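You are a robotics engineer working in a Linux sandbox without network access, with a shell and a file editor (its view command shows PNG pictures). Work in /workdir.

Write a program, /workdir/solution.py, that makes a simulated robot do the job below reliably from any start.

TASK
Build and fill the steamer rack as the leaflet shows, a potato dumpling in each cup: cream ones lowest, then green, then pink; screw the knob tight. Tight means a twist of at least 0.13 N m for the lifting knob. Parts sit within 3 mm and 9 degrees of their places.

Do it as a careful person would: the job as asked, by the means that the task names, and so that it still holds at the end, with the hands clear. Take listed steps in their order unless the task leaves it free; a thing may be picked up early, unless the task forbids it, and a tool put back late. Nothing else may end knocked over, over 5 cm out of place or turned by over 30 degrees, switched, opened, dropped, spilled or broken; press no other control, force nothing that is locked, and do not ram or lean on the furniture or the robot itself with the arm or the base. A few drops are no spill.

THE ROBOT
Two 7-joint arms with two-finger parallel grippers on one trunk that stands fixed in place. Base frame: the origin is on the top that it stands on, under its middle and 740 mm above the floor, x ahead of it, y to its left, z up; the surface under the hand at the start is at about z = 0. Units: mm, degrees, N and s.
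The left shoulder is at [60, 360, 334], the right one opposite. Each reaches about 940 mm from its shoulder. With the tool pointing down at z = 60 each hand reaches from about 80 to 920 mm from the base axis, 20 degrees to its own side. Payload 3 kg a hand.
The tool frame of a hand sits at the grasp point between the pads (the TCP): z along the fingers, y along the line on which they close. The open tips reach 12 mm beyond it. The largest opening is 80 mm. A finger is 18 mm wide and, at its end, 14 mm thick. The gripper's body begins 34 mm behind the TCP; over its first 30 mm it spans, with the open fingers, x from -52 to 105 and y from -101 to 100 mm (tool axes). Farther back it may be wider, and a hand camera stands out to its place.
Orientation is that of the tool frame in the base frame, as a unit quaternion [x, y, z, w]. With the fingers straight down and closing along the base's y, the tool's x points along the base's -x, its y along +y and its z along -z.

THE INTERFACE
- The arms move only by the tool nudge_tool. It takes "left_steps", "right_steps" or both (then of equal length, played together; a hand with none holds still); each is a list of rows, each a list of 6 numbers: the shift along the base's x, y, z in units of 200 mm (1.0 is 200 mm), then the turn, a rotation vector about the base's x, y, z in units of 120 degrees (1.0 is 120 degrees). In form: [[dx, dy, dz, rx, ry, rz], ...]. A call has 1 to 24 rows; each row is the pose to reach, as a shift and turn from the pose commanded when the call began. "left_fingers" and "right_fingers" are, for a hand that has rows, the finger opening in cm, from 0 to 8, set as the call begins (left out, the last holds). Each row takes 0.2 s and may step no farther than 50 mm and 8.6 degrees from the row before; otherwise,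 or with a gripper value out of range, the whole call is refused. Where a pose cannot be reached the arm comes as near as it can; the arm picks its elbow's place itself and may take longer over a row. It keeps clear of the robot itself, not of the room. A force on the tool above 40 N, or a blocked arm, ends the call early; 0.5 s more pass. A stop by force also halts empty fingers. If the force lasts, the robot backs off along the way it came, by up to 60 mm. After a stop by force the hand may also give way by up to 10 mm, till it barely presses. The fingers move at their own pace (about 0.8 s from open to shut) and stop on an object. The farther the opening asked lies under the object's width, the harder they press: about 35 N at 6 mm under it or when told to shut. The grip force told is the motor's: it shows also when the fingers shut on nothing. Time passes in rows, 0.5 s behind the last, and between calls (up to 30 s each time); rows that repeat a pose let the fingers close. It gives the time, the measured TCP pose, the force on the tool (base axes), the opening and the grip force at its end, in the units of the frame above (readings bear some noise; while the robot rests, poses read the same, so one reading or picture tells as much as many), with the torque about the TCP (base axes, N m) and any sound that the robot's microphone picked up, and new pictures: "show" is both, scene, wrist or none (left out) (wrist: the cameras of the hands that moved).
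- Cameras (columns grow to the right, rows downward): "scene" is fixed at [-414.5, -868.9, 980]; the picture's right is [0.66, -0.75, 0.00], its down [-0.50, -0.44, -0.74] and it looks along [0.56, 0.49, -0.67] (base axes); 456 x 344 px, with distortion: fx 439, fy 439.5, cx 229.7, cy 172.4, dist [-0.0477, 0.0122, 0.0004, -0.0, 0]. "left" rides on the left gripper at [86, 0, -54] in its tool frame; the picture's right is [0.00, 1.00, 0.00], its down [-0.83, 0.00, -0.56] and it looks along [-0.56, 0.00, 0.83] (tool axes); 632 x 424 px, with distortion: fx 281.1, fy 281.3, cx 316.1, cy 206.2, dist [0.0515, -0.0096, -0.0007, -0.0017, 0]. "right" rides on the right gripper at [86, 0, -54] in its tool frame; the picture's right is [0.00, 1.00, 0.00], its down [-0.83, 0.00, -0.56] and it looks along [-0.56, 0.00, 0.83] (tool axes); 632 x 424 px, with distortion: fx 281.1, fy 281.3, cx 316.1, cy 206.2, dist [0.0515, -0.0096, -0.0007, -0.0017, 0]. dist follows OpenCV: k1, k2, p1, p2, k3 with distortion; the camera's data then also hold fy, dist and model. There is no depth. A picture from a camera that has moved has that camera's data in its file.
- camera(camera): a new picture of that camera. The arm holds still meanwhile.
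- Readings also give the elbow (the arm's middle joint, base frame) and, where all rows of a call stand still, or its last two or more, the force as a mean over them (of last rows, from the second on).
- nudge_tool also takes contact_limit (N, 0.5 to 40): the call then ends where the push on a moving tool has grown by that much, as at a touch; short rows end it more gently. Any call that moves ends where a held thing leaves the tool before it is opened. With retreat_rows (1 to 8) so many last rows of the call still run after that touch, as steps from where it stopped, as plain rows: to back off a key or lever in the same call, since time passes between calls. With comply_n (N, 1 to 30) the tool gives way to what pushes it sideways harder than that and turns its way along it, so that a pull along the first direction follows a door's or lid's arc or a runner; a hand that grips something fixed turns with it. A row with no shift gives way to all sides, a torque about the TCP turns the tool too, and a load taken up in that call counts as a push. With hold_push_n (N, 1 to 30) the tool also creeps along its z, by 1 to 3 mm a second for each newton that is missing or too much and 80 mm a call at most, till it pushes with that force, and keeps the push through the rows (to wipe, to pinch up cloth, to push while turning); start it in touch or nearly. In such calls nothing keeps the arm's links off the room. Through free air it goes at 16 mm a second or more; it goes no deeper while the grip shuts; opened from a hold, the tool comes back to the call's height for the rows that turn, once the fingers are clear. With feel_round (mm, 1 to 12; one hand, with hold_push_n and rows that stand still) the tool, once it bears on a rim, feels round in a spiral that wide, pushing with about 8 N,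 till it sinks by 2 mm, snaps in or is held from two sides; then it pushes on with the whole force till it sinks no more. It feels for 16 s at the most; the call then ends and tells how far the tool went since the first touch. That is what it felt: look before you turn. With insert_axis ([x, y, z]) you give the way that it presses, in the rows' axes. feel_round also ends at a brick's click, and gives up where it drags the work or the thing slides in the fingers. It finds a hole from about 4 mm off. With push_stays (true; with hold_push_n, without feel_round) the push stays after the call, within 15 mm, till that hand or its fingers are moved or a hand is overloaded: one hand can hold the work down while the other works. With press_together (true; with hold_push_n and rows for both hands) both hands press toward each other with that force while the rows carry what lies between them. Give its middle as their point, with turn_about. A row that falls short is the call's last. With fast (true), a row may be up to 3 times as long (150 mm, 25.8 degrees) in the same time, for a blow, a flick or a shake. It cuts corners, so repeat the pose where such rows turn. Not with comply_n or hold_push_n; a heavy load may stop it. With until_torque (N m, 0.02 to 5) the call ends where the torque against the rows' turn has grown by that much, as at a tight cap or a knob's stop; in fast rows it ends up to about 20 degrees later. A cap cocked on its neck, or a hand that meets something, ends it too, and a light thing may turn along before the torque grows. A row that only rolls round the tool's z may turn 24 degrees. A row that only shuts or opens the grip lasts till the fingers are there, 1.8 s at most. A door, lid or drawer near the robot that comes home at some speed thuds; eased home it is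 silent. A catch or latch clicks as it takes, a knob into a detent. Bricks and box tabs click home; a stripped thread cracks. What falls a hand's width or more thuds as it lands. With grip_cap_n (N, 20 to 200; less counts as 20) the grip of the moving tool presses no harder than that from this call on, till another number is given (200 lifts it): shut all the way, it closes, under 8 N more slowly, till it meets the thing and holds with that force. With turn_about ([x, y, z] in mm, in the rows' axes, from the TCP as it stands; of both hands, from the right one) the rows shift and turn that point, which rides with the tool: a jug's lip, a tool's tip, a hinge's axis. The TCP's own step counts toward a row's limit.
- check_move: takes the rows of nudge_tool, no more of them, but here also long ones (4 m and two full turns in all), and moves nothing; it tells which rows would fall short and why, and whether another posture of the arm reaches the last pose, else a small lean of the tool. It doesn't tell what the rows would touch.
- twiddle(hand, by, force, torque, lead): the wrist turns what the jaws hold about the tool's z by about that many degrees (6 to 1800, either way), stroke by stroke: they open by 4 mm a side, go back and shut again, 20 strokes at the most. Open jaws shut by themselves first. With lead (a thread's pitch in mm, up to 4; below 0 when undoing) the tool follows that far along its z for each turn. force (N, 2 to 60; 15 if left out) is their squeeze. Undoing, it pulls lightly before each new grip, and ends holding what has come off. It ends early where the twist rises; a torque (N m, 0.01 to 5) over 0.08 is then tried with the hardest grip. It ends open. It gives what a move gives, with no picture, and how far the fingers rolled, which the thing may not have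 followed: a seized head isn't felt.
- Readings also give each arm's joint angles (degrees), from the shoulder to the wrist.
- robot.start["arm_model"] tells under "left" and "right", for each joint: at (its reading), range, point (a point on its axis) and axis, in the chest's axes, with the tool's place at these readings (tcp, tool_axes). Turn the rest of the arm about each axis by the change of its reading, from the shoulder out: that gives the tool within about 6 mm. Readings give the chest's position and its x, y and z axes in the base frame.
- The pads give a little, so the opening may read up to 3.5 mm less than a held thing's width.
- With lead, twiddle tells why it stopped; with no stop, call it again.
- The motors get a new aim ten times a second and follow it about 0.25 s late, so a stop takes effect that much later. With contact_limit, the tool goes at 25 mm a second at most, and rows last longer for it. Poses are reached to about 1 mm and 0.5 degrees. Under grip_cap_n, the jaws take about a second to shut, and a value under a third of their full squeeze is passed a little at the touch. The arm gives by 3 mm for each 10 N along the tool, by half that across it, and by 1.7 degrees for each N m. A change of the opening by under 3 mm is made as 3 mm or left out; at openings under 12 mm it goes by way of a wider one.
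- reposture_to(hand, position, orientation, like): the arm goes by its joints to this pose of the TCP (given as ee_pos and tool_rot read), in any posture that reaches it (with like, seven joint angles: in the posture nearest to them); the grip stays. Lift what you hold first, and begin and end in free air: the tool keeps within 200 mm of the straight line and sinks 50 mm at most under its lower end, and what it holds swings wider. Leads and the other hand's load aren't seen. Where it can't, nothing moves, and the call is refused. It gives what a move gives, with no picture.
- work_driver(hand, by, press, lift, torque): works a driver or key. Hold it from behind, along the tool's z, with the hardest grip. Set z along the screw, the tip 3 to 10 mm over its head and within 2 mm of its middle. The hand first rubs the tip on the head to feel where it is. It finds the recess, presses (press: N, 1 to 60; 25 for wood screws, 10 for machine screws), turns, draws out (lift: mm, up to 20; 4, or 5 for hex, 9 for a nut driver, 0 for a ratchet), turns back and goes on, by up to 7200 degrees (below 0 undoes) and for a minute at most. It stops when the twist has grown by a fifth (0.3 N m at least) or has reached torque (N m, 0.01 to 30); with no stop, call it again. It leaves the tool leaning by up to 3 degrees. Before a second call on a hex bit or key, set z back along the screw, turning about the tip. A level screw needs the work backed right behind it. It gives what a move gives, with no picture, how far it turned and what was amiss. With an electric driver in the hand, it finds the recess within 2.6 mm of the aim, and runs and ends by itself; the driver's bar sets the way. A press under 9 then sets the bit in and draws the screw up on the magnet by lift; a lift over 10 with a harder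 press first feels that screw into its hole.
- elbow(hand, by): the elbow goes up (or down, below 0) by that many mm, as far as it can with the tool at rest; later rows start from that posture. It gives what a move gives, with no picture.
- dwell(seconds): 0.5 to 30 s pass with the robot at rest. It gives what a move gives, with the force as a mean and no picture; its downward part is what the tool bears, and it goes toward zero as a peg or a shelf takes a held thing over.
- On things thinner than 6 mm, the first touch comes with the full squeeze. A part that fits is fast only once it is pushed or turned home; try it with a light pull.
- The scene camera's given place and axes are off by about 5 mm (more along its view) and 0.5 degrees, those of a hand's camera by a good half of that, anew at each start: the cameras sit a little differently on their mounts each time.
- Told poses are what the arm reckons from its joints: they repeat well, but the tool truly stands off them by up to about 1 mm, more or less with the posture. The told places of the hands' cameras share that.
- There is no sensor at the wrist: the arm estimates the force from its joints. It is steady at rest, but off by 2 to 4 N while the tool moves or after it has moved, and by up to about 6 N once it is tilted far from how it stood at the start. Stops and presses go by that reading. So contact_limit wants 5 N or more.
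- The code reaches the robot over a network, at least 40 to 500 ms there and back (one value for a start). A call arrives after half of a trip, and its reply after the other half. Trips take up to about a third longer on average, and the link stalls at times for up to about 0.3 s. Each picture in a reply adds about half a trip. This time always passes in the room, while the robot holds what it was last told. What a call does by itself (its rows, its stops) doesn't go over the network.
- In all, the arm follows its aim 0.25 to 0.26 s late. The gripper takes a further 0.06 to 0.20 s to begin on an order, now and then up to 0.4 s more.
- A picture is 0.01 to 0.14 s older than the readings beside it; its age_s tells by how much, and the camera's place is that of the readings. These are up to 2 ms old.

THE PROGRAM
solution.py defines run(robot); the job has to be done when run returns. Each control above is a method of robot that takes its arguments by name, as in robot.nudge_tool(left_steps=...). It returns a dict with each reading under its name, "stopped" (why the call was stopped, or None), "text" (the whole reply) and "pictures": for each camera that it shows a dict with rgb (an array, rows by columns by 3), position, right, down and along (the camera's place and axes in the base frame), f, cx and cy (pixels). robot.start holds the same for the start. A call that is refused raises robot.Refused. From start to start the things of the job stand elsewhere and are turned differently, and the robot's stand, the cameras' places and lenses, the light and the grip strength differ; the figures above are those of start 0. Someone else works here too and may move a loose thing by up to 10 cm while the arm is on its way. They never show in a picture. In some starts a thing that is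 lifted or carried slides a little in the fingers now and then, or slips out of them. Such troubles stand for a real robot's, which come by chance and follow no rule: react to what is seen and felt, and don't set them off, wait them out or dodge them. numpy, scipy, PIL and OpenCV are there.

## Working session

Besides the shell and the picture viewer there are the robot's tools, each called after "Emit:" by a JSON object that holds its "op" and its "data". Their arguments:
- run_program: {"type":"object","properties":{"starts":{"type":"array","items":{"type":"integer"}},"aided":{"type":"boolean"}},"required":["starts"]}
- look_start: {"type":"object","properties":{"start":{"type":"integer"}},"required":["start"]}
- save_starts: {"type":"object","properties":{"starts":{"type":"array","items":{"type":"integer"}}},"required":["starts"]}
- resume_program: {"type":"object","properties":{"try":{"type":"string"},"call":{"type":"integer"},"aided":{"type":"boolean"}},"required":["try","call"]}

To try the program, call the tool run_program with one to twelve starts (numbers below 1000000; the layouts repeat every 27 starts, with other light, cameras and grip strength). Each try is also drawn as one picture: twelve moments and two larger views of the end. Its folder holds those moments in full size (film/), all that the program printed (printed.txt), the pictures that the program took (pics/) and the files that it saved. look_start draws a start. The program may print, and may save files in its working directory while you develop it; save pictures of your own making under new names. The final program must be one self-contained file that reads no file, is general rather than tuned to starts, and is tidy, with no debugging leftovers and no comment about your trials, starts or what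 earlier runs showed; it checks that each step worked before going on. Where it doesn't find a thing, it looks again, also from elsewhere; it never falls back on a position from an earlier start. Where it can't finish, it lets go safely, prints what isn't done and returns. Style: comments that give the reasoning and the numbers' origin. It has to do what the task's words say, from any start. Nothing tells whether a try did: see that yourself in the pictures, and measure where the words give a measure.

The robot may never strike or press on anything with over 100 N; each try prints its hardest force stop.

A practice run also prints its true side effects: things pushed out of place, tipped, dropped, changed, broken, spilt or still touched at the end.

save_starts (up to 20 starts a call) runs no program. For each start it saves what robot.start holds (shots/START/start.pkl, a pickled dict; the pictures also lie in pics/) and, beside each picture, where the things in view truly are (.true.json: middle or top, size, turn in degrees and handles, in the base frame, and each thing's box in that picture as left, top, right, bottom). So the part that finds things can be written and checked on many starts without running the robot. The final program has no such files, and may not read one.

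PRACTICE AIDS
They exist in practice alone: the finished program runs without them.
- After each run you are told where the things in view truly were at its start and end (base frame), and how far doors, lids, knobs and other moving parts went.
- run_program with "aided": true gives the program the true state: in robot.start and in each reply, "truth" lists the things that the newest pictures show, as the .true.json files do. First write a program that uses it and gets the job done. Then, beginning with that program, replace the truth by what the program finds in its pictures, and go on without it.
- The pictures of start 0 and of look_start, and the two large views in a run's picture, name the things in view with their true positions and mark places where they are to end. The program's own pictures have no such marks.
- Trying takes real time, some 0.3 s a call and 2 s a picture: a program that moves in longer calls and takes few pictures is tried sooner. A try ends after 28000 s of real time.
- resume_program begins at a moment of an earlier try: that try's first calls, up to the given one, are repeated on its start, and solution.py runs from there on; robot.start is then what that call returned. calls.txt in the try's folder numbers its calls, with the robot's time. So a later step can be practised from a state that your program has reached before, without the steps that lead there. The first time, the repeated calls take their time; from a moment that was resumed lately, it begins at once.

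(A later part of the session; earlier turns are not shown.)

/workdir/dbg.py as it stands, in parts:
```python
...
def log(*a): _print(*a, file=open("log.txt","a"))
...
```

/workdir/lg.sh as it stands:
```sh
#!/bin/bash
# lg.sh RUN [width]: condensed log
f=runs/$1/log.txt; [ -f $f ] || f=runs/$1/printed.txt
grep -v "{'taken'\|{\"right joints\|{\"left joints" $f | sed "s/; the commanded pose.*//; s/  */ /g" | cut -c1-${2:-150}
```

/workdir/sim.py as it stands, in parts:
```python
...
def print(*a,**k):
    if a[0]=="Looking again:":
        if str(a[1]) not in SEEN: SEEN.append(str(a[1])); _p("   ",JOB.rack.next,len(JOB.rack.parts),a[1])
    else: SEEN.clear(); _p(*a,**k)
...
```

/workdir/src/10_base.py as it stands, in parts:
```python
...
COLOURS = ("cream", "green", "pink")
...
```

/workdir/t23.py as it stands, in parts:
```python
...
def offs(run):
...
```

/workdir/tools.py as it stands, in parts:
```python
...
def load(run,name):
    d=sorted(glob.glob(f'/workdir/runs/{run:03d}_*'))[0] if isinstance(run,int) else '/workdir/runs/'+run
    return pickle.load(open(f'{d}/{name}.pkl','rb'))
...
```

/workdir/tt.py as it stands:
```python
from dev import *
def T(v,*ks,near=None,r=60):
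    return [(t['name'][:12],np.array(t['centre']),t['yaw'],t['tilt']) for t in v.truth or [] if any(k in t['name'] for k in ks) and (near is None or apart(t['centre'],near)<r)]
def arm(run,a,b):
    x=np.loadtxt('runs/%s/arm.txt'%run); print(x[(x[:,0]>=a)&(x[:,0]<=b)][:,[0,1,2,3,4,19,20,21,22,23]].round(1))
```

View /workdir/v/a.png

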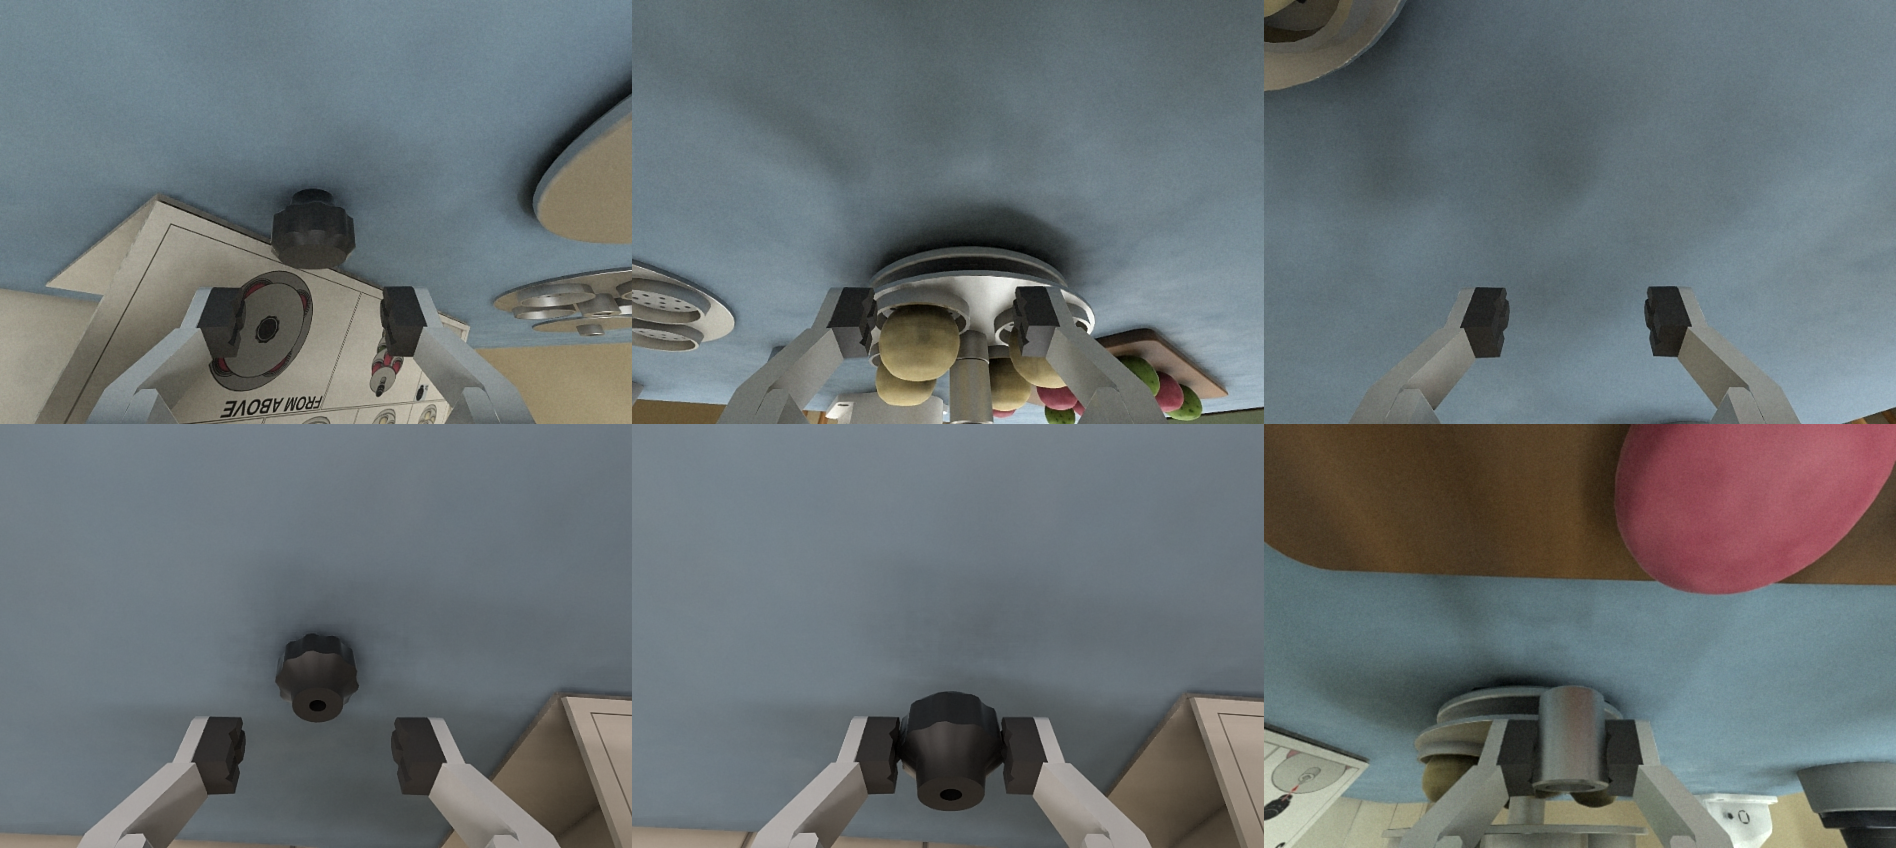

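View /workdir/v/b.png

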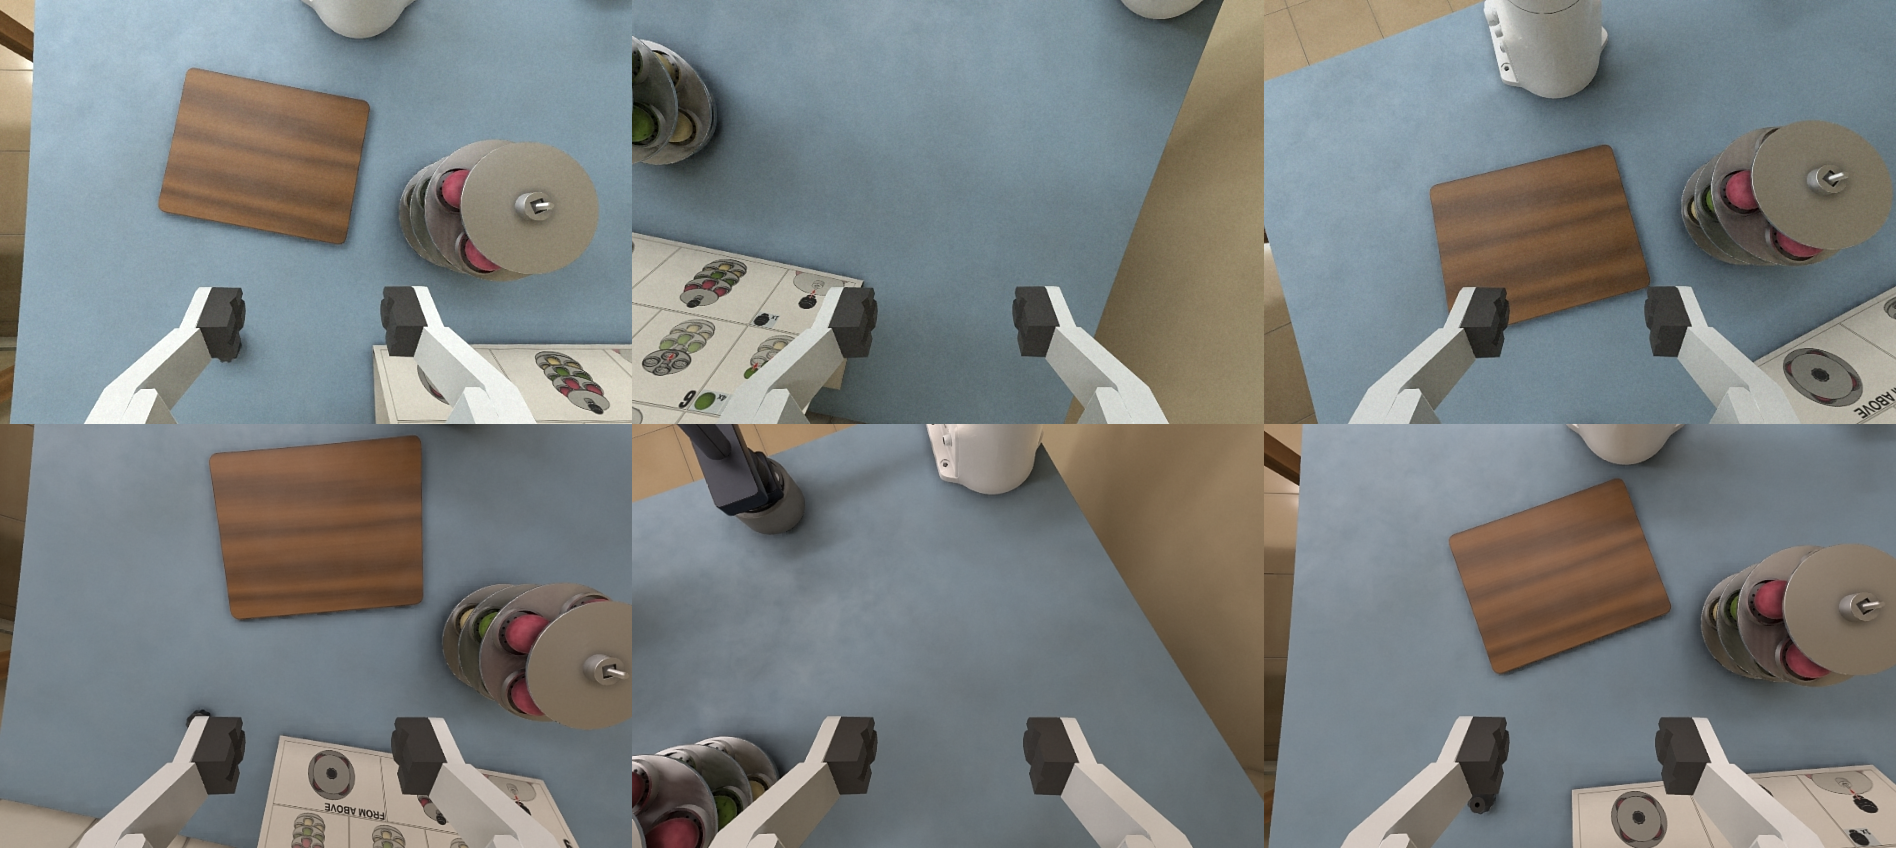

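```bash
cd /workdir && cat > t50.py <<'EOF'
exec(open('dev.py').read())
for run,ks in (('043_start127',(0,2,8,14,20,22,23,25)),('043_start115',(0,1,3,4,10,12,14,16,29,32,35,37))):
    for k in ks:
        st=pickle.load(open('runs/%s/state%02d.pkl'%(run,k),'rb'))
        print(run,k,st['rack']['post'].round(),[t['at'].round() for t in st['things'] if t['kind']=='knob'],st['leaflet'][0].round(),round(st['leaflet'][2]))
a=np.loadtxt('runs/043_start113/arm.txt')
for r in a[(a[:,0]>568)&(a[:,0]<590)]: print(int(r[0]),r[2:5].round(),r[9:16].round(),r[16:19].round())
EOF
python t50.py; ./lg.sh 043_start109 170 | grep -B12 -A3 "Looking"; ./lg.sh 043_start119 170 | grep -B8 -A3 "Looking"; ./lg.sh 043_start111 170 | grep -B4 -A6 "Looking"
```

```text
043_start127 0 [ 373. -228.    0.] [array([ 530., -336.,    0.])] [ 578. -298.    0.] 218
043_start127 2 [ 450. -276.    0.] [array([ 528., -329.,    0.])] [ 578. -316.    0.] 232
043_start127 8 [ 451. -277.    0.] [array([ 528., -329.,    0.])] [ 578. -316.    0.] 232
043_start127 14 [ 451. -277.    0.] [array([ 528., -329.,    0.])] [ 578. -316.    0.] 232
043_start127 20 [ 451. -277.    0.] [array([ 528., -329.,    0.])] [ 578. -316.    0.] 232
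043_start127 22 [ 451. -276.    0.] [array([ 529., -335.,    0.])] [ 578. -312.    0.] 230
043_start127 23 [ 450. -276.    0.] [array([ 529., -335.,    0.])] [ 578. -312.    0.] 230
043_start127 25 [ 450. -276.    0.] [array([ 529., -334.,    0.])] [ 581. -311.    0.] 232
043_start115 0 [ 393. -225.    0.] [array([ 541., -304.,    0.])] [ 590. -137.    0.] 215
043_start115 1 [ 402. -235.    0.] [array([ 541., -304.,    0.])] [ 590. -137.    0.] 215
043_start115 3 [ 402. -235.    0.] [array([ 542., -296.,    0.])] [ 590. -138.    0.] 212
043_start115 4 [ 402. -236.    0.] [array([ 586., -552.,    0.])] [ 590. -138.    0.] 212
043_start115 10 [ 402. -235.    0.] [array([ 469., -174.,    0.])] [ 590. -138.    0.] 218
043_start115 12 [ 402. -235.    0.] [array([ 468., -175.,    0.])] [ 590. -139.    0.] 215
043_start115 14 [ 402. -235.    0.] [array([ 468., -175.,    0.])] [ 590. -139.    0.] 215
043_start115 16 [ 402. -236.    0.] [] [ 590. -138.    0.] 212
043_start115 29 [ 402. -235.    0.] [array([ 244., -169.,    0.])] [ 590. -138.    0.] 215
043_start115 32 [ 402. -235.    0.] [array([ 244., -169.,    0.])] [ 590. -131.    0.] 220
043_start115 35 [ 402. -236.    0.] [array([ 244., -169.,    0.])] [ 590. -131.    0.] 220
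043_start115 37 [ 402. -236.    0.] [] [ 590. -138.    0.] 212
571 [ 339. -310.   63.] [  23.    2.   -8.  168.   94.   17. -148.] [ 151. -333.  646.]
572 [ 339. -312.   54.] [  23.    5.   -8.  166.  100.   17. -153.] [ 165. -327.  641.]
574 [ 340. -311.   37.] [  23.   10.   -8.  164.  106.   18. -160.] [ 189. -317.  631.]
575 [ 339. -310.   21.] [  23.   14.   -9.  161.  111.   20. -165.] [ 208. -309.  621.]
576 [ 339. -310.   21.] [  23.   14.   -9.  162.  112.   20. -166.] [ 209. -310.  621.]
577 [ 339. -311.   56.] [  23.    5.   -8.  166.  100.   17. -153.] [ 163. -329.  642.]
 in hand [ 0.01 -0.01 -0.08] [-0.03 0.09 -0.01]
 stud [array([ 0.29, -0.07, 189. ])] [ -0.12 -0.54 176.74]
 in hand [0.1 0.07 0. ] [ 0.13 -0.35 0.01]
 wiggled None [ -0.79 0.32 168.34] [0.2 1.3 2.6]
 lowered None [-0.39 -0.38 76.34] [-0.1 1.4 1.3]
 seated [ 0.27 -0.57 0.19] -0.35 0.03
# 3 tube call 141 pic 33 t 193.5 cpu 19
 rings [ 1.06 0.08 -2.61] 2.77 1.2
 seen tube [ 260.82 -311.87 28. ] [ 0.6 0.53 28. ] 0.0
 grip [ 264.35 -315.41 23. -45. -38. 0. ] [-0.45 0.01 -0.2 ] 21.8 35.7
 rings 2.25
 in hand [ 0. -0.19 0. ] [0. 0. 0.]
Looking again: the hand has no room at the post
# 4 tube call 151 pic 35 t 211.2 cpu 21
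 post [-0.3 0.2 0. ] -0.22
 cups set() set() []
 in hand [ 0.01 -0.01 -0.01] [ 0.01 0.02 -0.01]
 stud [array([ 0.24, -0.3 , 189. ])] [ 0.47 -0.3 176.87]
 in hand [-0.03 -0.02 0.03] [-0.08 0.07 -0.01]
 wiggled None [ 0.35 -0.29 168.2 ] [-1. 2.9 -0.5]
 lowered None [ 0.26 0.27 75.1 ] [-0.2 2. -1.8]
 seated [-0.05 0.62 -0.06] -0.02 0.04
# 2 tube call 99 pic 24 t 141.5 cpu 15
 rings [-4.75 -2.97 1.5 ] 1.19 0.01
Looking again: the tube is not where it was
# 3 tube call 104 pic 25 t 149.4 cpu 17
 post [-0.2 0.4 0. ] 0.01
 cups set() set() []
--
 square 3.09
 in hand [-0.3 0.45 0. ] [ 0. 0. -1.2]
 lowest [ 361.89 -192.59 180.7 99.21 -35.02 -0.08] 0
 square 3.26
 in hand [0. 0. 0.] [ 0. -0. 0.6]
 square 3.05
 in hand [0.15 0. 0. ] [-0. -0. 0.35]
 stud [] [ 0.49 0.04 176.7 ]
Looking again: the stud does not show in the hole
# 22 lid call 720 pic 143 t 1082.4 cpu 82
 post [-0.1 -0.1 0. ] -0.88
 cups {0, 1, 2, 3} {0, 1, 2, 3} []
 seen cream [ 392.41 -560.68 10. ] [1.06 0.04 0. ] 0.0
 grip [ 391.81 -560.79 33.06 10. -25. 0. ] [0.69 0.49 0.64] 37.5 1.0
 in hand [0.14 0.31 0. ] [0. 0. 0.]
 ! 241 nudge_tool 367.8 {'heard': 'thud, thud'}
Looking again: the cream dumpling is not in the fingers as it was
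# 6 cream call 242 pic 47 t 367.8 cpu 34
 post [-0.1 -0.1 0. ] -0.16
 cups {0, 2} {0, 2} []
# 7 cream call 265 pic 55 t 393.7 cpu 40
 margins [6.54 7.49]
 plan 1 [157.53 161.41 0. ] [158.1 161.62 23.22 20. -35. 0. ] [ 334.21 -187.82 53.69 120. -35. 0. ]
```

```bash
cd /workdir && cat t23.py t37.py t36.py | head -90
```

```text
from dev import *
def offs(run):
    hist={}
    for f in sorted(glob.glob('runs/%s/[0-9][0-9][0-9].pkl'%run)):
        T=pickle.load(open(f,'rb')).get('truth') or []
        tr=[t for t in T if 'tray' in t['name'] and t['centre'][2]>25 and t['centre'][2]<130 and t['tilt']<2]
        for d in T:
            if 'dumpling' not in d['name']: continue
            for t in tr:
                if abs(d['centre'][2]-t['centre'][2]-8.5)<3 and apart(d['centre'],t['centre'])<60:
                    cups=np.array(t['centre'])+CUPS@spin(t['yaw']).T; k=np.argmin([apart(c,d['centre']) for c in cups])
                    hist.setdefault((round(t['centre'][2]/46),k),[]).append((f[-7:-4],(np.array(d['centre'])-cups[k])[:2],d['tilt']))
    return hist
if __name__=='__main__':
  for r in sorted(glob.glob('runs/'+sys.argv[1]+'*')):
    h=offs(r[5:]); print(r[5:],' '.join('%.1f>%.1f'%(np.hypot(*v[0][1]),np.hypot(*v[-1][1])) for k,v in sorted(h.items())))
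  for k,v in sorted(offs(sys.argv[2]).items())[:4]: print(k,[(a,*b.round().astype(int).tolist()) for a,b,c in v[::max(len(v)//8,1)]])
from tt import *
import re
def nums(s): return np.array([float(x) for x in re.findall(r'-?\d+\.?\d*(?:e-?\d+)?',s)])
rows=[]
for d in sorted(glob.glob('runs/%s_*'%sys.argv[1])):
    run=d[5:]; L=open(d+'/log.txt').read().split('\n'); A=np.loadtxt(d+'/arm.txt')
    marks=[(i,l.split()) for i,l in enumerate(L) if l.startswith('#')]
    for (i,m),(j,m2) in zip(marks,marks[1:]):
        if m[2] not in COLOURS: continue
        blk=L[i:j]; pl=[l for l in blk if l.strip().startswith('placed [')]
        if not pl or any('Looking' in l and 'empty again' not in l for l in blk): continue
        plan=nums([l for l in blk if l.strip().startswith('plan')][0]); grip=nums([l for l in blk if l.strip().startswith('grip')][0])
        p0=int(m[6]); nseen=sum(l.strip().startswith('seen') for l in blk)
        if any(l.strip().startswith('cup') for l in blk[:3]): continue
        k=p0+nseen  # last hover picture
        try: vs=[W(run,'%03d'%(k+n)) for n in range(5)]
        except Exception: continue
        place=plan[10:16]; R_=spin(place[3])
        def tru(v,p):
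            c=[t for t in v.truth if 'dumpling' in t['name'] and np.linalg.norm(np.array(t['centre'])-p)<22]
            return (np.array(c[0]['centre']),c[0]['tilt'],c[0]['yaw']) if c else (np.full(3,np.nan),np.nan,np.nan)
        held=[tru(v,v.tcp-8*UP) for v in vs[1:4]]
        fin=tru(vs[4],at_height(place,place[2]-22))
        a=A[(A[:,0]>int(m[4]))&(A[:,0]<=int(m2[4]))]; rel=a[np.flatnonzero((a[1:,19]>44)&(a[:-1,19]<40))[-1]]
        inh=[spin(pose_from(v.tcp,v.tool_axes,0)[3]).T@(h[0]-v.tcp) for v,h in zip(vs[1:4],held)]
        moved=R_.T@(fin[0]-(held[2][0]+rel[2:5]-vs[3].tcp))
        placed=nums(pl[0])[:2]
        rows.append([int(run[9:]),k,place[4],plan[8],grip[9],*placed,*moved,*[h[1] for h in held],fin[1],*inh[2],rel[4]-(place[2]-10.8),wrap(held[2][2]-place[3],36)])
X=np.array(rows); np.save('/tmp/X.npy',X)
print('start k pitch gpitch w placed_xy moved_xyz tilt1-3 tiltfin inhand_xyz relz decagon')
np.set_printoptions(precision=1,linewidth=200,threshold=99999)
print(X[np.argsort(-np.hypot(X[:,5],X[:,6]))][:26]); print(np.nanmean(X,0)); print(np.nanstd(X,0)); print(len(X))
import glob,re,os,numpy as np
for d in sorted(glob.glob('runs/0[23]*')+glob.glob('runs/04*')):
    n=int(d[5:8])
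    if n not in (22,28,31,32,35,36) and n<42: continue
    f=d+'/log.txt' if os.path.exists(d+'/log.txt') else d+'/printed.txt'
    if not os.path.exists(f): continue
    L=open(f).read().split('\n'); step=''; steps=0; out=[]
    A=np.loadtxt(d+'/arm.txt') if os.path.exists(d+'/arm.txt') else None
    for l in L:
        if l.startswith('#'): step=l.split()[2]; steps+=1
        m=re.match(r'\s*! (\d+) (\w+) ([\d.]+) (.*)',l)
        if m and ('held thing' in m[4] or 'thud' in m[4]):
            c=int(m[1]); s=''
            if A is not None:
                i=np.flatnonzero(A[:,0]==c)
                if len(i): i=i[0]; s='z %.0f->%.0f dxy %.0f w %.1f->%.1f'%(A[i-1,4],A[i,4],np.hypot(*(A[i,2:4]-A[i-1,2:4])),A[i-1,19],A[i,19])
            row=re.search(r'row (\d+)',m[4])
            out.append('   %s call %d %s %s %s'%(step,c,'row '+row[1] if row else '', 'thud' if 'thud' in m[4] else '',s))
    print(d[5:],steps,'steps'); 
    for o in out:
        if not any(k in o for k in ('cream','green','pink')) or 'thud' in o or n>=35: print(o)
```

```bash
cd /workdir && python t23.py 043 043_start128 | head -12; python t36.py | sed -n '/043_start109/,$p'; for r in 112 115 134; do ./lg.sh 043_start$r 150 | grep -B3 "Looking again: a move\|not in the fingers" | grep -v "^--" | cut -c1-140 | head -16; done
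```

```text
043_start109 1.4>0.5 1.4>1.4 1.4>1.1 1.4>2.5 0.7>1.4 0.4>0.7 1.8>1.2 1.6>0.7
043_start111 1.7>5.0 0.5>0.6 0.5>2.5 1.8>0.9 0.4>1.8 0.9>1.6 0.4>0.4 1.6>1.3 1.0>2.8 0.9>2.3 0.6>0.9 0.9>2.4
043_start112 1.6>1.2 0.6>0.6 0.4>0.6 0.6>0.6 0.8>1.5 0.8>0.8 1.1>1.9 0.8>1.8
043_start113 1.1>1.1 0.6>0.6 1.2>1.2 0.6>0.6 0.6>0.6 0.6>0.6 1.1>1.1 1.6>1.6
043_start115 1.6>1.0 1.3>1.1 0.3>0.8 2.2>1.0 1.4>1.4 1.0>1.0 1.0>1.0 1.4>1.4
043_start119 0.6>0.6 0.6>0.6 1.9>1.2 0.4>0.6 0.4>0.4 1.6>0.6 0.6>1.1 1.2>1.9
043_start122 0.5>0.6 0.9>0.9 0.5>0.5 0.9>0.9 0.4>1.1 0.4>0.7 1.1>0.4 0.7>0.4
043_start124 1.0>1.0 0.8>0.8 0.8>0.8 0.8>0.8 0.6>0.6 0.9>0.9 1.6>1.6 0.6>0.6
043_start127 0.4>0.4 0.8>0.8 0.8>0.8 0.8>0.8 0.4>0.4 0.8>0.8 0.4>0.4 1.1>1.1
043_start128 1.0>1.0 0.9>0.9 0.9>0.9 0.9>0.9 0.4>0.4 0.7>0.7 0.7>0.7 1.0>1.0 0.4>0.5 1.1>0.9 1.3>1.6 1.1>0.9
043_start132 1.1>1.1 1.1>1.1 0.4>0.4 0.6>0.6 0.8>0.8 1.1>1.1 0.3>0.3 0.3>0.8
043_start134 0.6>0.6 2.0>2.0 0.6>0.6 1.2>1.2 1.8>1.8 0.3>0.3 0.8>0.8 0.8>0.8
043_start109 25 steps
043_start111 24 steps
   cream call 241  thud z 225->226 dxy 241 w 37.5->37.0
043_start112 30 steps
   tray call 69 row 13  z 57->72 dxy 228 w 34.8->0.0
   lid call 721 row 3  z 54->115 dxy 0 w 24.4->0.0
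   knob call 798 row 6 thud z 56->178 dxy 0 w 35.1->0.0
043_start113 25 steps
043_start115 53 steps
   cream call 340  thud z 68->225 dxy 136 w 37.3->36.8
   pink call 850  thud z 68->225 dxy 162 w 37.4->37.1
   lid call 924 row 6  z 19->55 dxy 0 w 24.2->0.0
   lid call 987 row 4  z 54->144 dxy 1 w 24.3->0.0
043_start119 26 steps
043_start122 22 steps
043_start124 22 steps
043_start127 41 steps
   lid call 651 row 6 thud z 227->227 dxy 159 w 24.0->0.0
043_start128 22 steps
043_start132 22 steps
043_start134 42 steps
   tray call 64 row 4  z 57->73 dxy 25 w 34.5->0.0
   knob call 882 row 5 thud z 56->165 dxy 1 w 35.0->0.0
 in hand [-0.36 -0.05 0. ] [0. 0. 0.]
 aside [ 600.92 -504.94 0. ] 120.0 [ 600.71 -505.05 22. 9.84 11.96 -0.13] 11.0
 ! 69 nudge_tool 102.8 {'stopped': 'stopped in row 13 (right hand): the held thing left the tool
Looking again: a move was cut short: stopped in row 13 (right hand): the held thing left the tool
 seen cream [ 400.8 -563.02 10. ] [1.88 0.79 0. ] 0.0
 loose 37 37.1 0.5
 grip [ 400.2 -563.08 33.06 5. -25. 0. ] [0.5 0.08 0.24] 36.2 1.4
Looking again: the cream dumpling is not in the fingers as it was
 in hand [-0.15 0.15 0. ] [ 0. -0. 1.]
 lowest [ 370.9 -187.5 181.3 103.06 -34.73 -0.29] 0
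 ! 721 nudge_tool 1075.5 {'stopped': 'stopped in row 3 (right hand): the held thing left the tool
Looking again: a move was cut short: stopped in row 3 (right hand): the held thing left the tool
 grip [ 595.94 -476.9 21. 15. 0. 0. ] [-0.04 -0.4 0.1 ] 35.1 22.7
 in hand [ 0.98 -0.06 0. ] [0. 0. 0.]
 ! 798 nudge_tool 1174.9 {'stopped': 'stopped in row 6 (right hand): the held thing left the tool
Looking again: a move was cut short: stopped in row 6 (right hand): the held thing left the tool
 grip [ 364.36 -598.6 33.06 40. -25. 0. ] [0.04 0.4 0.14] 37.3 1.1
 in hand [0.1 0.93 0. ] [0. 0. 0.]
 ! 340 nudge_tool 575.6 {'heard': 'thud'}
Looking again: the cream dumpling is not in the fingers as it was
 grip [ 263.44 -390.11 33.22 -15. -35. 0. ] [-0.04 0.41 0.08] 37.4 0.9
 in hand [0.77 0.36 0. ] [0. 0. 0.]
 ! 850 nudge_tool 1426.3 {'heard': 'thud'}
Looking again: the pink dumpling is not in the fingers as it was
 seen lid [464.39 163.49 12. ] [ 0.2 1.55 12. ] 19.2
 grip [464.39 163.49 19.5 80. -35. 0. ] [ 0.71 -0.09 -0.3 ] 24.2 27.0
 ! 924 nudge_tool 1536.5 {'stopped': 'stopped in row 6 (right hand): the held thing left the tool
Looking again: a move was cut short: stopped in row 6 (right hand): the held thing left the tool
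 in hand [0. 0.15 0. ] [-0. -0. -0.2]
 lowest [ 402.22 -235.5 181.8 10.99 -35.35 0.33] 0
 ! 987 nudge_tool 1629.9 {'stopped': 'stopped in row 4 (right hand): the held thing left the tool
Looking again: a move was cut short: stopped in row 4 (right hand): the held thing left the tool
 in hand [-0.68 -0.19 0. ] [0. 0. 0.]
 aside [ 614.42 -561.79 0. ] 101.73 [ 613.37 -562.05 22.4 14.95 12. 0.13] 11.0
 ! 64 nudge_tool 84.3 {'stopped': 'stopped in row 4 (right hand): the held thing left the tool
Looking again: a move was cut short: stopped in row 4 (right hand): the held thing left the tool
 grip [ 613.91 -564.04 21. 10. 0. 0. ] [-0.81 0.44 0.2 ] 35.0 39.7
 in hand [1.46 0.51 0. ] [0. 0. 0.]
 ! 882 nudge_tool 1300.0 {'stopped': 'stopped in row 5 (right hand): the held thing left the tool
Looking again: a move was cut short: stopped in row 5 (right hand): the held thing left the tool
```

```bash
cd /workdir
cat > t51.py <<'EOF'
from t23 import *
h=offs('043_start111')
for k,v in sorted(h.items()):
    out=[];last=None
    for a,b,c in v:
        if last is None or np.hypot(*(b-last))>1.1: out.append((a,*b.round(1).tolist(),c)); last=b
    print(k,out[:7])
p=pickle.load(open('runs/043_start134/166.pkl','rb'))
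print([ {k:v for k,v in t.items()} for t in p['truth']][:3])
import re
G=[]
for d in sorted(glob.glob('runs/04[23]_*')):
    L=open(d+'/log.txt').read().split('\n'); A=np.loadtxt(d+'/arm.txt')
    marks=[(i,l.split()) for i,l in enumerate(L) if l.startswith('#')]
    for (i,m),(j,m2) in zip(marks,marks[1:]):
        if m[2] not in COLOURS: continue
        blk=L[i:j]
        if not any(l.strip().startswith('grip') for l in blk): continue
        a=A[(A[:,0]>int(m[4]))&(A[:,0]<=int(m2[4]))]
        hi=a[(a[:,19]<39)&(a[:,4]>60)]
        if len(hi): G.append([hi[0,19],hi[:2,20].mean(),any('thud' in l for l in blk)])
G=np.array(G,float); print(len(G),np.histogram(G[:,1],[0,.5,.75,1,1.25,1.5,2,3,5,20])[0]); print(G[G[:,2]>0]); print((G[:,0]<36.7).mean())
EOF
python t51.py | cut -c1-330; ./lg.sh 043_start111 | grep "^#" | cut -d' ' -f2,3,7 | tr '\n' ';'
```

```text
(1, np.int64(0)) [('044', -0.8, 1.5, 0), ('047', 2.4, -3.2, 0), ('156', 2.2, -4.5, 0)]
(1, np.int64(1)) [('065', 0.2, 0.4, 0)]
(1, np.int64(2)) [('039', -0.2, 0.5, 0), ('047', 0.6, 3.2, 0)]
(1, np.int64(3)) [('060', 0.8, 1.6, 0), ('156', -0.5, 0.8, 0)]
(2, np.int64(0)) [('093', -0.1, 0.3, 0), ('156', -1.1, 1.3, 0)]
(2, np.int64(1)) [('088', -0.3, 0.9, 0), ('152', -2.3, 0.9, 0)]
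(2, np.int64(2)) [('098', 0.1, -0.3, 0)]
(2, np.int64(3)) [('103', 1.3, -0.9, 0)]
(3, np.int64(0)) [('129', -0.8, -0.6, 0), ('152', -2.8, 1.4, 0)]
(3, np.int64(1)) [('124', -0.4, -0.8, 0), ('152', -2.4, 1.2, 0)]
(3, np.int64(2)) [('134', -0.2, 0.6, 0), ('152', -1.2, 1.6, 0)]
(3, np.int64(3)) [('139', 0.4, 0.8, 0), ('152', -2.6, 1.8, 0)]
[{'name': 'steamer foot', 'centre': [380.0, -183.0, 94.0], 'size': [136.0, 136.0, 189.0], 'yaw': -61.0, 'tilt': 0, 'foot_top_z': [0.0, 189.0]}, {'name': 'plain dumpling', 'centre': [367.0, -227.0, 42.0], 'size': [40.0, 38.0, 29.0], 'yaw': -119.0, 'tilt': 0, 'foot_top_z': [27.0, 56.0]}, {'name': 'plain dumpling', 'centre': [335.0
284 [ 59 129  78  13   4   1   0   0   0]
[[37.2   0.3   1.  ]
 [37.5   0.55  1.  ]
 [37.5   0.05  1.  ]
 [37.3   0.8   1.  ]
 [37.1   0.75  1.  ]]
0.0528169014084507
0 tray 9;1 tray 13;2 tube 28;3 cream 34;4 cream 39;5 cream 44;6 cream 47;7 cream 55;8 cream 60;9 tray 66;10 tube 77;11 green 83;12 green 88;13 green 93;14 green 98;15 tray 104;16 tube 113;17 pink 119;18 pink 124;19 pink 129;20 pink 134;21 lid 140;22 knob 149;23 twist 151;
```

```bash
cd /workdir && ./lg.sh 043_start111 170 | tail -16; cat ex21.py; cat t33.py | head -40
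```

```text
 seen knob [466.55 -19.85 0. ] [ 0.41 -0.6 0. ] 0.0
 grip [466.55 -19.85 21. 70. 0. 0. ] [0.05 0.25 0.1 ] 35.0 30.0
 in hand [ 0.06 -0.01 0. ] [0. 0. 0.]
 knob [ 0.43 0.08 182. ]
# 23 twist call 803 pic 151 t 1200.4 cpu 86
 gap [4.38 4.66 4.98 5.26 5.49 4.54 4.83 5.07 6.49 7.08] 0.95
 lid [ 0. -0.45 165. ] 1.87
 twiddled [ 0.32 0.25 197.9 -44.41 0.47 0.07] None 1000.0 7
 lid [ -0.39 0.69 165.34] 1.77
 twiddled [ 0.61 -0.44 195.4 -45.03 -0.11 -0.04] None 1000.0 7
 lid [ 0.15 -0.15 165. ] 1.72
 ! 826 twiddle 1389.6 {'stopped': 'the twist at the wrist rose to the torque asked for'}
 twiddled [ 1.26 -0.09 195.4 49.54 -0.19 -0.42] the twist at the wrist rose to the torque asked for 212.0 4
 ! 827 twiddle 1402.5 {'stopped': 'the twist at the wrist rose to the torque asked for'}
 last the twist at the wrist rose to the torque asked for 1.0 2
 gap [-3.18 -2.93 -2.66 -2.35 -2.02 -1.88 -1.61 -1.4 -1.06 -0.79] 0.92
def run(robot):
    robot=Counted(robot); rng=np.random.default_rng(int(abs(robot.start['left_ee_pos'][0])*10))
    job=Job(robot); H=job.hand
    job.left.go(pose([380, 480, 500], 0, 0)); views=job.survey(); job.calibrate()
    for v in views: v.remount(H.mount)
    job.take_stock(views)
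    try: job.take_part('tray'); job.free_hand()
    except Trouble as e: log('trouble',e); job.free_hand()
    log('bias',H.between_pads)
    def true(v,p):
        t=min([t for t in v.truth if 'dumpling' in t['name']],key=lambda t:np.linalg.norm(np.array(t['centre'])-p)); return np.array(t['centre']),t['tilt'],t['yaw']
    def tru(p):
        class V: truth=robot.camera(camera='right')['truth']
        return true(V,p)
    def look():
        r=robot.camera(camera='right'); v=View(r['pictures']['right'],H.mount,H.tool_in_camera,H.opening); v.truth=r['truth']; return v
    D=sorted([t for t in job.things if t.kind in COLOURS],key=lambda t:-apart(t.at,SHOULDER))
    n=0
    for d in D:
        home=d.at.copy()
        for trial in range(8):
          if n>=64: break
          try:
            T,deeper=[(37,4.5),(36,4.5),(37,4.5),(37,0.0)][n%4]
            pitch=rng.choice([-45,-35,-25,-15]); job.open_to(46)
            g,m=job.plan_grip(d,pitch)
            if m<3: pitch=-25; g,m=job.plan_grip(d,pitch)
            if m<3: break
            g2=poses_for(d.at+14.5*UP,dumpling_in_hand(pitch),[g[3]+rng.uniform(-18,18)],pitch)
            if best_of(g2,job.room(d),hand_points(46),50)[1]>2: g=g2[0]
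            job.travel(lifted(g,32),32)
            v=look(); at=d.at; job.measure(v,d); c,tilt0,yaw0=true(v,d.at+14.5*UP)
            if apart(d.at,home)>12 or tilt0>8 or d.at[2]!=BOARD_TOP: log('gone',d.kind,tilt0); break
            g=lifted(g,-deeper); g[:3]+=d.at-at; n+=1
            H.fingers(T); w0=H.opening; top=16+deeper
            H.go(lifted(g,top),stride=5); H.centre(H.between_pads,g[:3]+top*UP,0.6)
            tr=[]; stops=0
            for z,rows in ((top-7,4),(top-11,6),(top-15,6),(0,6)):
                dz=H.pose[2]-g[2]-z
                s=H.shift(np.outer(np.arange(1,rows+1),-UP*dz/rows),contact_limit=20); stops+=bool(s)
                tr+=[H.opening,H.grip]
            for _ in range(2): H.note(robot.dwell(seconds=0.5)); tr+=[H.opening,H.grip]
            off=axes_of(H.pose).T@(d.at+14.5*UP-H.pose[:3]); p0=H.pose[:3].copy()
            s1=H.follow([lifted(H.pose,35)],stride=10); tr+=[H.opening,H.grip]
            c1,tilt1,_=tru(H.pose[:3]); r1=c1-H.pose[:3]-(c-p0); r2=r1; s2=None; tilt2=tilt1
            if r1[2]>-20:
                q=H.pose.copy(); s2=H.follow([lifted(q,70),lifted(q,70)+[30,-30,0,25,0,0],lifted(q,70),q],stride=28)
                c2,tilt2,_=tru(H.pose[:3]); r2=c2-H.pose[:3]-(c-p0)
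            tr+=[H.opening,H.grip]; r3=np.zeros(3); tilt3=0
            if r2[2]>-20:
                e=lifted(g,3.5+deeper); e[:3]-=d.at-home; H.follow([e],stride=10); c2=c2+H.pose[:3]-q[:3]
            H.fingers(46); H.go(lifted(H.pose,30))
            c3,tilt3,_=tru(home+14.5*UP)
            if r2[2]>-20: r3=c3-c2
            log('T',T,deeper,pitch,round(wrap(g[3]-yaw0,36),1),*(off-H.between_pads).round(1),w0,stops,int(bool(s1)),int(bool(s2)),*tr,*r1.round(1),tilt1,*r2.round(1),tilt2,*r3.round(1),tilt3)
            if r2[2]>-20: d.at=home.copy()
          except Trouble as e:
            log('trouble',e); H.fingers(46); H.follow([lifted(H.pose,50)]); break
import glob,sys,numpy as np
np.set_printoptions(suppress=True,precision=1,linewidth=220)
R=[]
for f in sorted(glob.glob('runs/%s*/log.txt'%sys.argv[1])):
    o=[l.strip()[:50] for l in open(f) if l.startswith(('gone','trouble','bias'))]; print(f[5:16],o)
    R+=[[int(f[14:16]),*map(float,l.split()[1:])] for l in open(f) if l.startswith('T ')]
R=np.array(R)
st,T,dp,pitch,phi=R[:,:5].T; off=R[:,5:8]; w0,stops,s1,s2=R[:,8:12].T; tr=R[:,12:28]; W,G=tr[:,::2],tr[:,1::2]
r1,t1,r2,t2,r3,t3=R[:,28:31],R[:,31],R[:,32:35],R[:,35],R[:,36:39],R[:,39]
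miss=r1[:,2]<-20; drop=(r2[:,2]<-20)&~miss; ok=~miss&~drop
trig=((W<T[:,None]-1.0)|(W>T[:,None]+1.0)|(G>4.5))[:,:6].any(1)
if __name__=='__main__':
  for a,b in sorted(set(zip(T,dp))):
    m=(T==a)&(dp==b); k=m&ok
    print(a,b,'n',m.sum(),'miss',(m&miss).sum(),'drop',(m&drop).sum(),'trig',(m&trig).sum(),'stops',(m&(stops>0)).sum(),'flags',s1[m].sum(),s2[m].sum(),'force pct',np.percentile(G[m,4:6].mean(1),[3,10,50,90,100]),
      '\n   tilt in hand',np.percentile(t2[k],[50,80,95,100]),'slide z',np.percentile(r2[k,2],[0,5,50]),'release',np.percentile(np.hypot(*r3[k,:2].T),[50,80,95,100]),'tilt after',np.percentile(t3[k],[50,95,100]))
  for i in np.flatnonzero(~ok|trig): print('MD '[0 if miss[i] else 1 if drop[i] else 2],R[i,:5],off[i],' '.join('%.1f/%.1f'%p for p in zip(W[i],G[i])),r1[i],t1[i],r2[i])
```

```bash
cd /workdir && python t33.py 041 | cut -c1-210 | sed -n '9,14p'; python t33.py 041 | cut -c1-200 | grep "^D\|^ \[" | head -24; python - <<'EOF'
import numpy as np
a=np.loadtxt('/workdir/runs/043_start111/arm.txt'); np.set_printoptions(suppress=True,precision=1,linewidth=200)
print(a[a[:,0]>800][:,[0,1,2,3,4,19,20,21,22,23]])
EOF
```

```text
36.0 4.5 n 117 miss 4 drop 2 trig 12 stops 4 flags 0.0 1.0 force pct [0.5 0.9 1.4 2.  2.6] 
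   tilt in hand [0. 1. 1. 3.] slide z [-2.8 -1.1 -0.5] release [ 1.3  3.5  6.6 15.5] tilt after [0. 0. 0.]
37.0 0.0 n 115 miss 9 drop 0 trig 5 stops 2 flags 0.0 0.0 force pct [0.1 0.4 1.  1.4 1.6] 
   tilt in hand [0. 0. 1. 5.] slide z [-4.5 -1.  -0.5] release [1.3 2.3 3.8 6.5] tilt after [0. 0. 0.]
37.0 4.5 n 233 miss 30 drop 1 trig 14 stops 8 flags 0.0 1.0 force pct [0.1 0.3 1.1 1.6 2.2] 
   tilt in hand [0. 0. 1. 2.] slide z [-5.4 -1.1 -0.5] release [ 1.4  3.6  6.4 12.2] tilt after [0. 0. 0.]
D [ 80.   37.    4.5 -45.  -17. ] [-1.4 -0.   3.3] 37.4/1.9 37.9/3.6 37.2/1.2 37.2/1.4 37.2/1.3 37.2/1.5 37.2/1.6 36.9/0.1 [ 1.4  0.  -0.6] 0.0 [ 11.5  67.9 -98.7]
D [ 80.   36.    4.5 -15.    5.2] [-1.2  0.1  2.8] 36.4/1.5 36.4/1.2 36.3/1.4 36.4/1.7 36.4/1.5 36.4/1.8 36.3/0.5 36.0/0.1 [-0.7 -0.2 -0.7] 0.0 [-38.  -88.2 -34.9]
D [ 88.   36.    4.5 -25.    4.8] [-1.5 -0.7  3.1] 36.5/0.6 36.6/1.6 36.5/1.7 36.5/1.1 36.5/1.1 36.5/1.2 36.5/0.7 36.2/0.0 [-0.7  1.1 -0.6] 0.0 [ -4.9   8.3 -35.2]
[[ 801.  1196.6  378.6 -205.4  213.9   35.    29.6    0.5    0.9    0.1]
 [ 802.  1199.   379.1 -205.1  203.1   35.    30.     0.3    0.3    2.2]
 [ 803.  1200.4  379.1 -205.1  203.    52.1    0.    -0.7    1.3    1.4]
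 [ 805.  1203.1  384.2 -253.6  245.9   52.1    0.    -0.8    1.3    1.3]
 [ 806.  1204.1  384.2 -253.6  245.9   52.1    0.    -0.3    1.8    0.8]
 [ 809.  1206.7  378.5 -205.4  246.7   52.1    0.    -0.7   -0.1    0.4]
 [ 810.  1207.9  378.8 -205.3  237.6   52.1    0.1    0.8    0.     1.6]
 [ 812.  1210.6  378.6 -206.4  200.6   52.1    0.1   -1.     0.9    1.4]
 [ 813.  1211.8  379.4 -205.6  200.8   52.1    0.1   -0.8    0.8    1. ]
 [ 814.  1212.9  378.8 -206.4  200.6   52.1    0.    -0.2    0.3    0.4]
 [ 815.  1214.1  378.  -205.5  201.8   52.1    0.1    0.1    1.1    0.5]
 [ 816.  1215.3  378.7 -206.3  200.6   52.1    0.1   -1.1    0.8    1.2]
 [ 817.  1216.5  378.7 -205.7  200.5   52.1    0.1   -0.3    0.5    1.6]
 [ 818.  1283.5  379.  -205.6  197.9   54.6    0.     0.     0.2   -0.7]
 [ 820.  1287.3  378.3 -206.1  197.5   54.6    0.2    0.1   -0.1    0.1]
 [ 821.  1288.5  378.  -204.7  198.6   54.6    0.1    0.6    0.3    1.1]
 [ 822.  1289.6  378.6 -205.3  198.5   54.6    0.1   -0.3    0.     0.4]
 [ 823.  1356.8  378.9 -205.6  195.4   52.4    0.1   -1.    -0.2    0.6]
 [ 825.  1360.5  378.7 -205.5  195.6   52.4    0.    -0.1    0.3    0.5]
 [ 826.  1389.6  379.7 -205.4  195.4   53.8    0.    -1.7    0.4   -0.1]
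 [ 827.  1402.5  379.8 -205.4  195.1   53.8    0.     0.4    0.    -0.7]
 [ 829.  1405.8  384.3 -253.5  246.    53.8    0.1   -0.5    1.1    0.1]
 [ 830.  1406.9  384.4 -253.4  246.    53.8    0.1    0.     1.4    0.1]
 [ 833.  1410.3  409.6 -152.8  340.5   53.8    0.     0.5    0.4   -0.1]]
```

```bash
cd /workdir && ./lg.sh 043_start111 170 | sed -n '/# 21 lid/,/# 22 knob/p'; cat > t52.py <<'EOF'
from dev import *
for n in range(139,157):
    p=pickle.load(open('runs/043_start111/%03d.pkl'%n,'rb'))
    print(n,p['call'],[(t['name'][:4]+t['name'][-2:],*map(int,t['centre']),int(t['yaw']),t['tilt']) for t in p['truth'] if t['centre'][2]>120 and 'leaf' not in t['name'] or 'foot' in t['name']])
EOF
python t52.py | cut -c1-260 | tr -d "' "
```

```text
# 21 lid call 744 pic 140 t 1121.0 cpu 83
 post [0.1 0.2 0. ] 0.19
 seen lid [472.76 187.32 12. ] [-0.55 0.95 12. ] 78.8
 grip [472.76 187.32 19.5 90. -35. 0. ] [ 0.04 0.18 -0.6 ] 24.4 30.1
 square 3.13
 in hand [0.15 0. 0. ] [-0. 0. 0.4]
 lowest [ 378.94 -204.7 180.9 36.7 -34.72 0. ] 0
 square 3.05
 in hand [-0.15 0.3 0. ] [0. 0. 0.78]
 square 2.51
 in hand [0. 0. 0.] [-0. -0. -0.85]
 stud [array([ -0.19, -0.51, 189. ])] [ -0.39 0.01 177.1 ]
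 square 2.97
 in hand [ 0. -0.3 0. ] [-0. 0. -0.]
 wiggled None [ 0.6 0.02 167.7 ] [-0.9 1.7 0.1]
 lowered None [ 0.43 -0.06 162.8 ] [0.4 3.4 1. ]
 lid [-0.84 -0.65 3.67] 1.73
# 22 knob call 787 pic 149 t 1176.1 cpu 85
139740[(steaot,379,-205,94,-64,0),(beetng,334,-189,134,48,0),(beetng,394,-161,134,-27,0),(beetng,364,-250,134,-120,0),(beetng,423,-221,134,-65,0),(steaay,379,-206,125,-64,0),(spacbe,379,-206,148,71,0)]
140744[(steaot,379,-205,94,-64,0),(beetng,334,-189,134,48,0),(beetng,394,-161,134,-27,0),(beetng,364,-250,134,-120,0),(beetng,423,-221,134,-65,0),(steaay,379,-206,125,-64,0),(spacbe,379,-206,148,71,0)]
141747[(steaot,379,-205,94,-64,0),(beetng,334,-189,134,48,0),(beetng,394,-161,134,-27,0),(beetng,364,-250,134,-120,0),(beetng,423,-221,134,-65,0),(steaay,379,-206,125,-64,0),(spacbe,379,-206,148,71,0)]
142750[(steaot,379,-205,94,-64,0),(beetng,334,-189,134,48,0),(beetng,394,-161,134,-27,0),(beetng,364,-250,134,-120,0),(beetng,423,-221,134,-65,0),(steaay,379,-206,125,-64,0),(spacbe,379,-206,148,71,0)]
143753[(steaot,379,-205,94,-64,0),(beetng,334,-189,134,48,0),(beetng,394,-161,134,-27,0),(beetng,364,-250,134,-120,0),(beetng,423,-221,134,-65,0),(steaay,379,-206,125,-64,0),(spacbe,379,-206,148,71,0)]
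144758[(steaot,379,-205,94,-64,0),(beetng,334,-189,134,48,0),(beetng,394,-161,134,-27,0),(beetng,364,-250,134,-120,0),(beetng,423,-221,134,-65,0),(steaay,379,-206,125,-64,0),(spacbe,379,-206,148,71,0)]
145763[(steaot,379,-205,94,-64,0),(beetng,334,-189,134,48,0),(beetng,394,-161,134,-27,0),(beetng,364,-250,134,-120,0),(beetng,423,-221,134,-65,0),(steaay,379,-206,125,-64,0),(spacbe,379,-206,148,71,0)]
146768[(steaot,379,-205,94,-64,0),(beetng,334,-189,134,48,0),(beetng,394,-161,134,-27,0),(beetng,364,-250,134,-120,0),(beetng,423,-221,134,-65,0),(steaay,379,-206,125,-64,0),(spacbe,379,-206,148,71,0)]
147771[(steaot,379,-205,94,-64,0),(beetng,334,-189,134,48,0),(beetng,394,-161,134,-27,0),(beetng,364,-250,134,-120,0),(beetng,423,-221,134,-65,0),(steaay,379,-206,125,-64,0),(spacbe,379,-206,148,71,0)]
148781[(steaot,379,-205,94,-64,0),(beetng,334,-189,134,48,0),(beetng,394,-161,134,-27,0),(beetng,364,-250,134,-120,0),(beetng,423,-221,134,-65,0),(steaay,379,-206,125,-64,0),(spacbe,379,-206,148,71,0)]
149787[(steaot,379,-205,94,-64,0),(beetng,334,-189,134,48,0),(beetng,394,-161,134,-27,0),(beetng,364,-250,133,-120,0),(beetng,423,-221,134,-65,0),(steaay,379,-206,125,-64,0)]
150792[(steaot,379,-205,94,-64,0),(beetng,334,-189,134,48,0),(beetng,394,-161,134,-27,0),(beetng,364,-250,133,-120,0),(beetng,423,-221,134,-65,0),(steaay,379,-206,125,-64,0),(spacbe,379,-206,148,71,0)]
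151797[(steaot,379,-205,94,-64,0),(beetng,334,-189,134,48,0),(beetng,394,-161,134,-27,0),(beetng,364,-250,133,-120,0),(beetng,423,-221,134,-65,0),(steaay,379,-206,125,-64,0),(spacbe,379,-206,148,71,0)]
152807[(steaot,379,-205,94,-64,0),(beetng,333,-189,133,49,0),(beetng,392,-160,134,-28,0),(beetng,361,-249,134,-120,0),(beetng,421,-220,134,-65,0),(steaay,379,-206,125,-64,0)]
153811[(steaot,379,-205,94,-64,0),(beetng,333,-189,133,49,0),(beetng,392,-160,134,-28,0),(beetng,361,-249,134,-120,0),(beetng,421,-220,134,-65,0),(steaay,379,-206,125,-64,0)]
154819[(steaot,379,-205,94,-64,0),(beetng,333,-189,133,49,0),(beetng,392,-160,134,-28,0),(beetng,361,-249,134,-120,0),(beetng,421,-220,134,-65,0),(steaay,379,-206,125,-64,0)]
155824[(steaot,379,-205,94,-64,0),(beetng,333,-189,133,49,0),(beetng,392,-160,134,-28,0),(beetng,361,-249,134,-120,0),(beetng,421,-220,134,-65,0),(steaay,379,-206,125,-64,0)]
156831[(steaot,379,-206,94,-65,0),(beetng,334,-189,133,48,0),(beetng,393,-161,133,-28,0),(beetng,361,-249,133,-121,0),(beetng,421,-221,133,-65,0),(steaay,379,-206,125,-65,0)]
```

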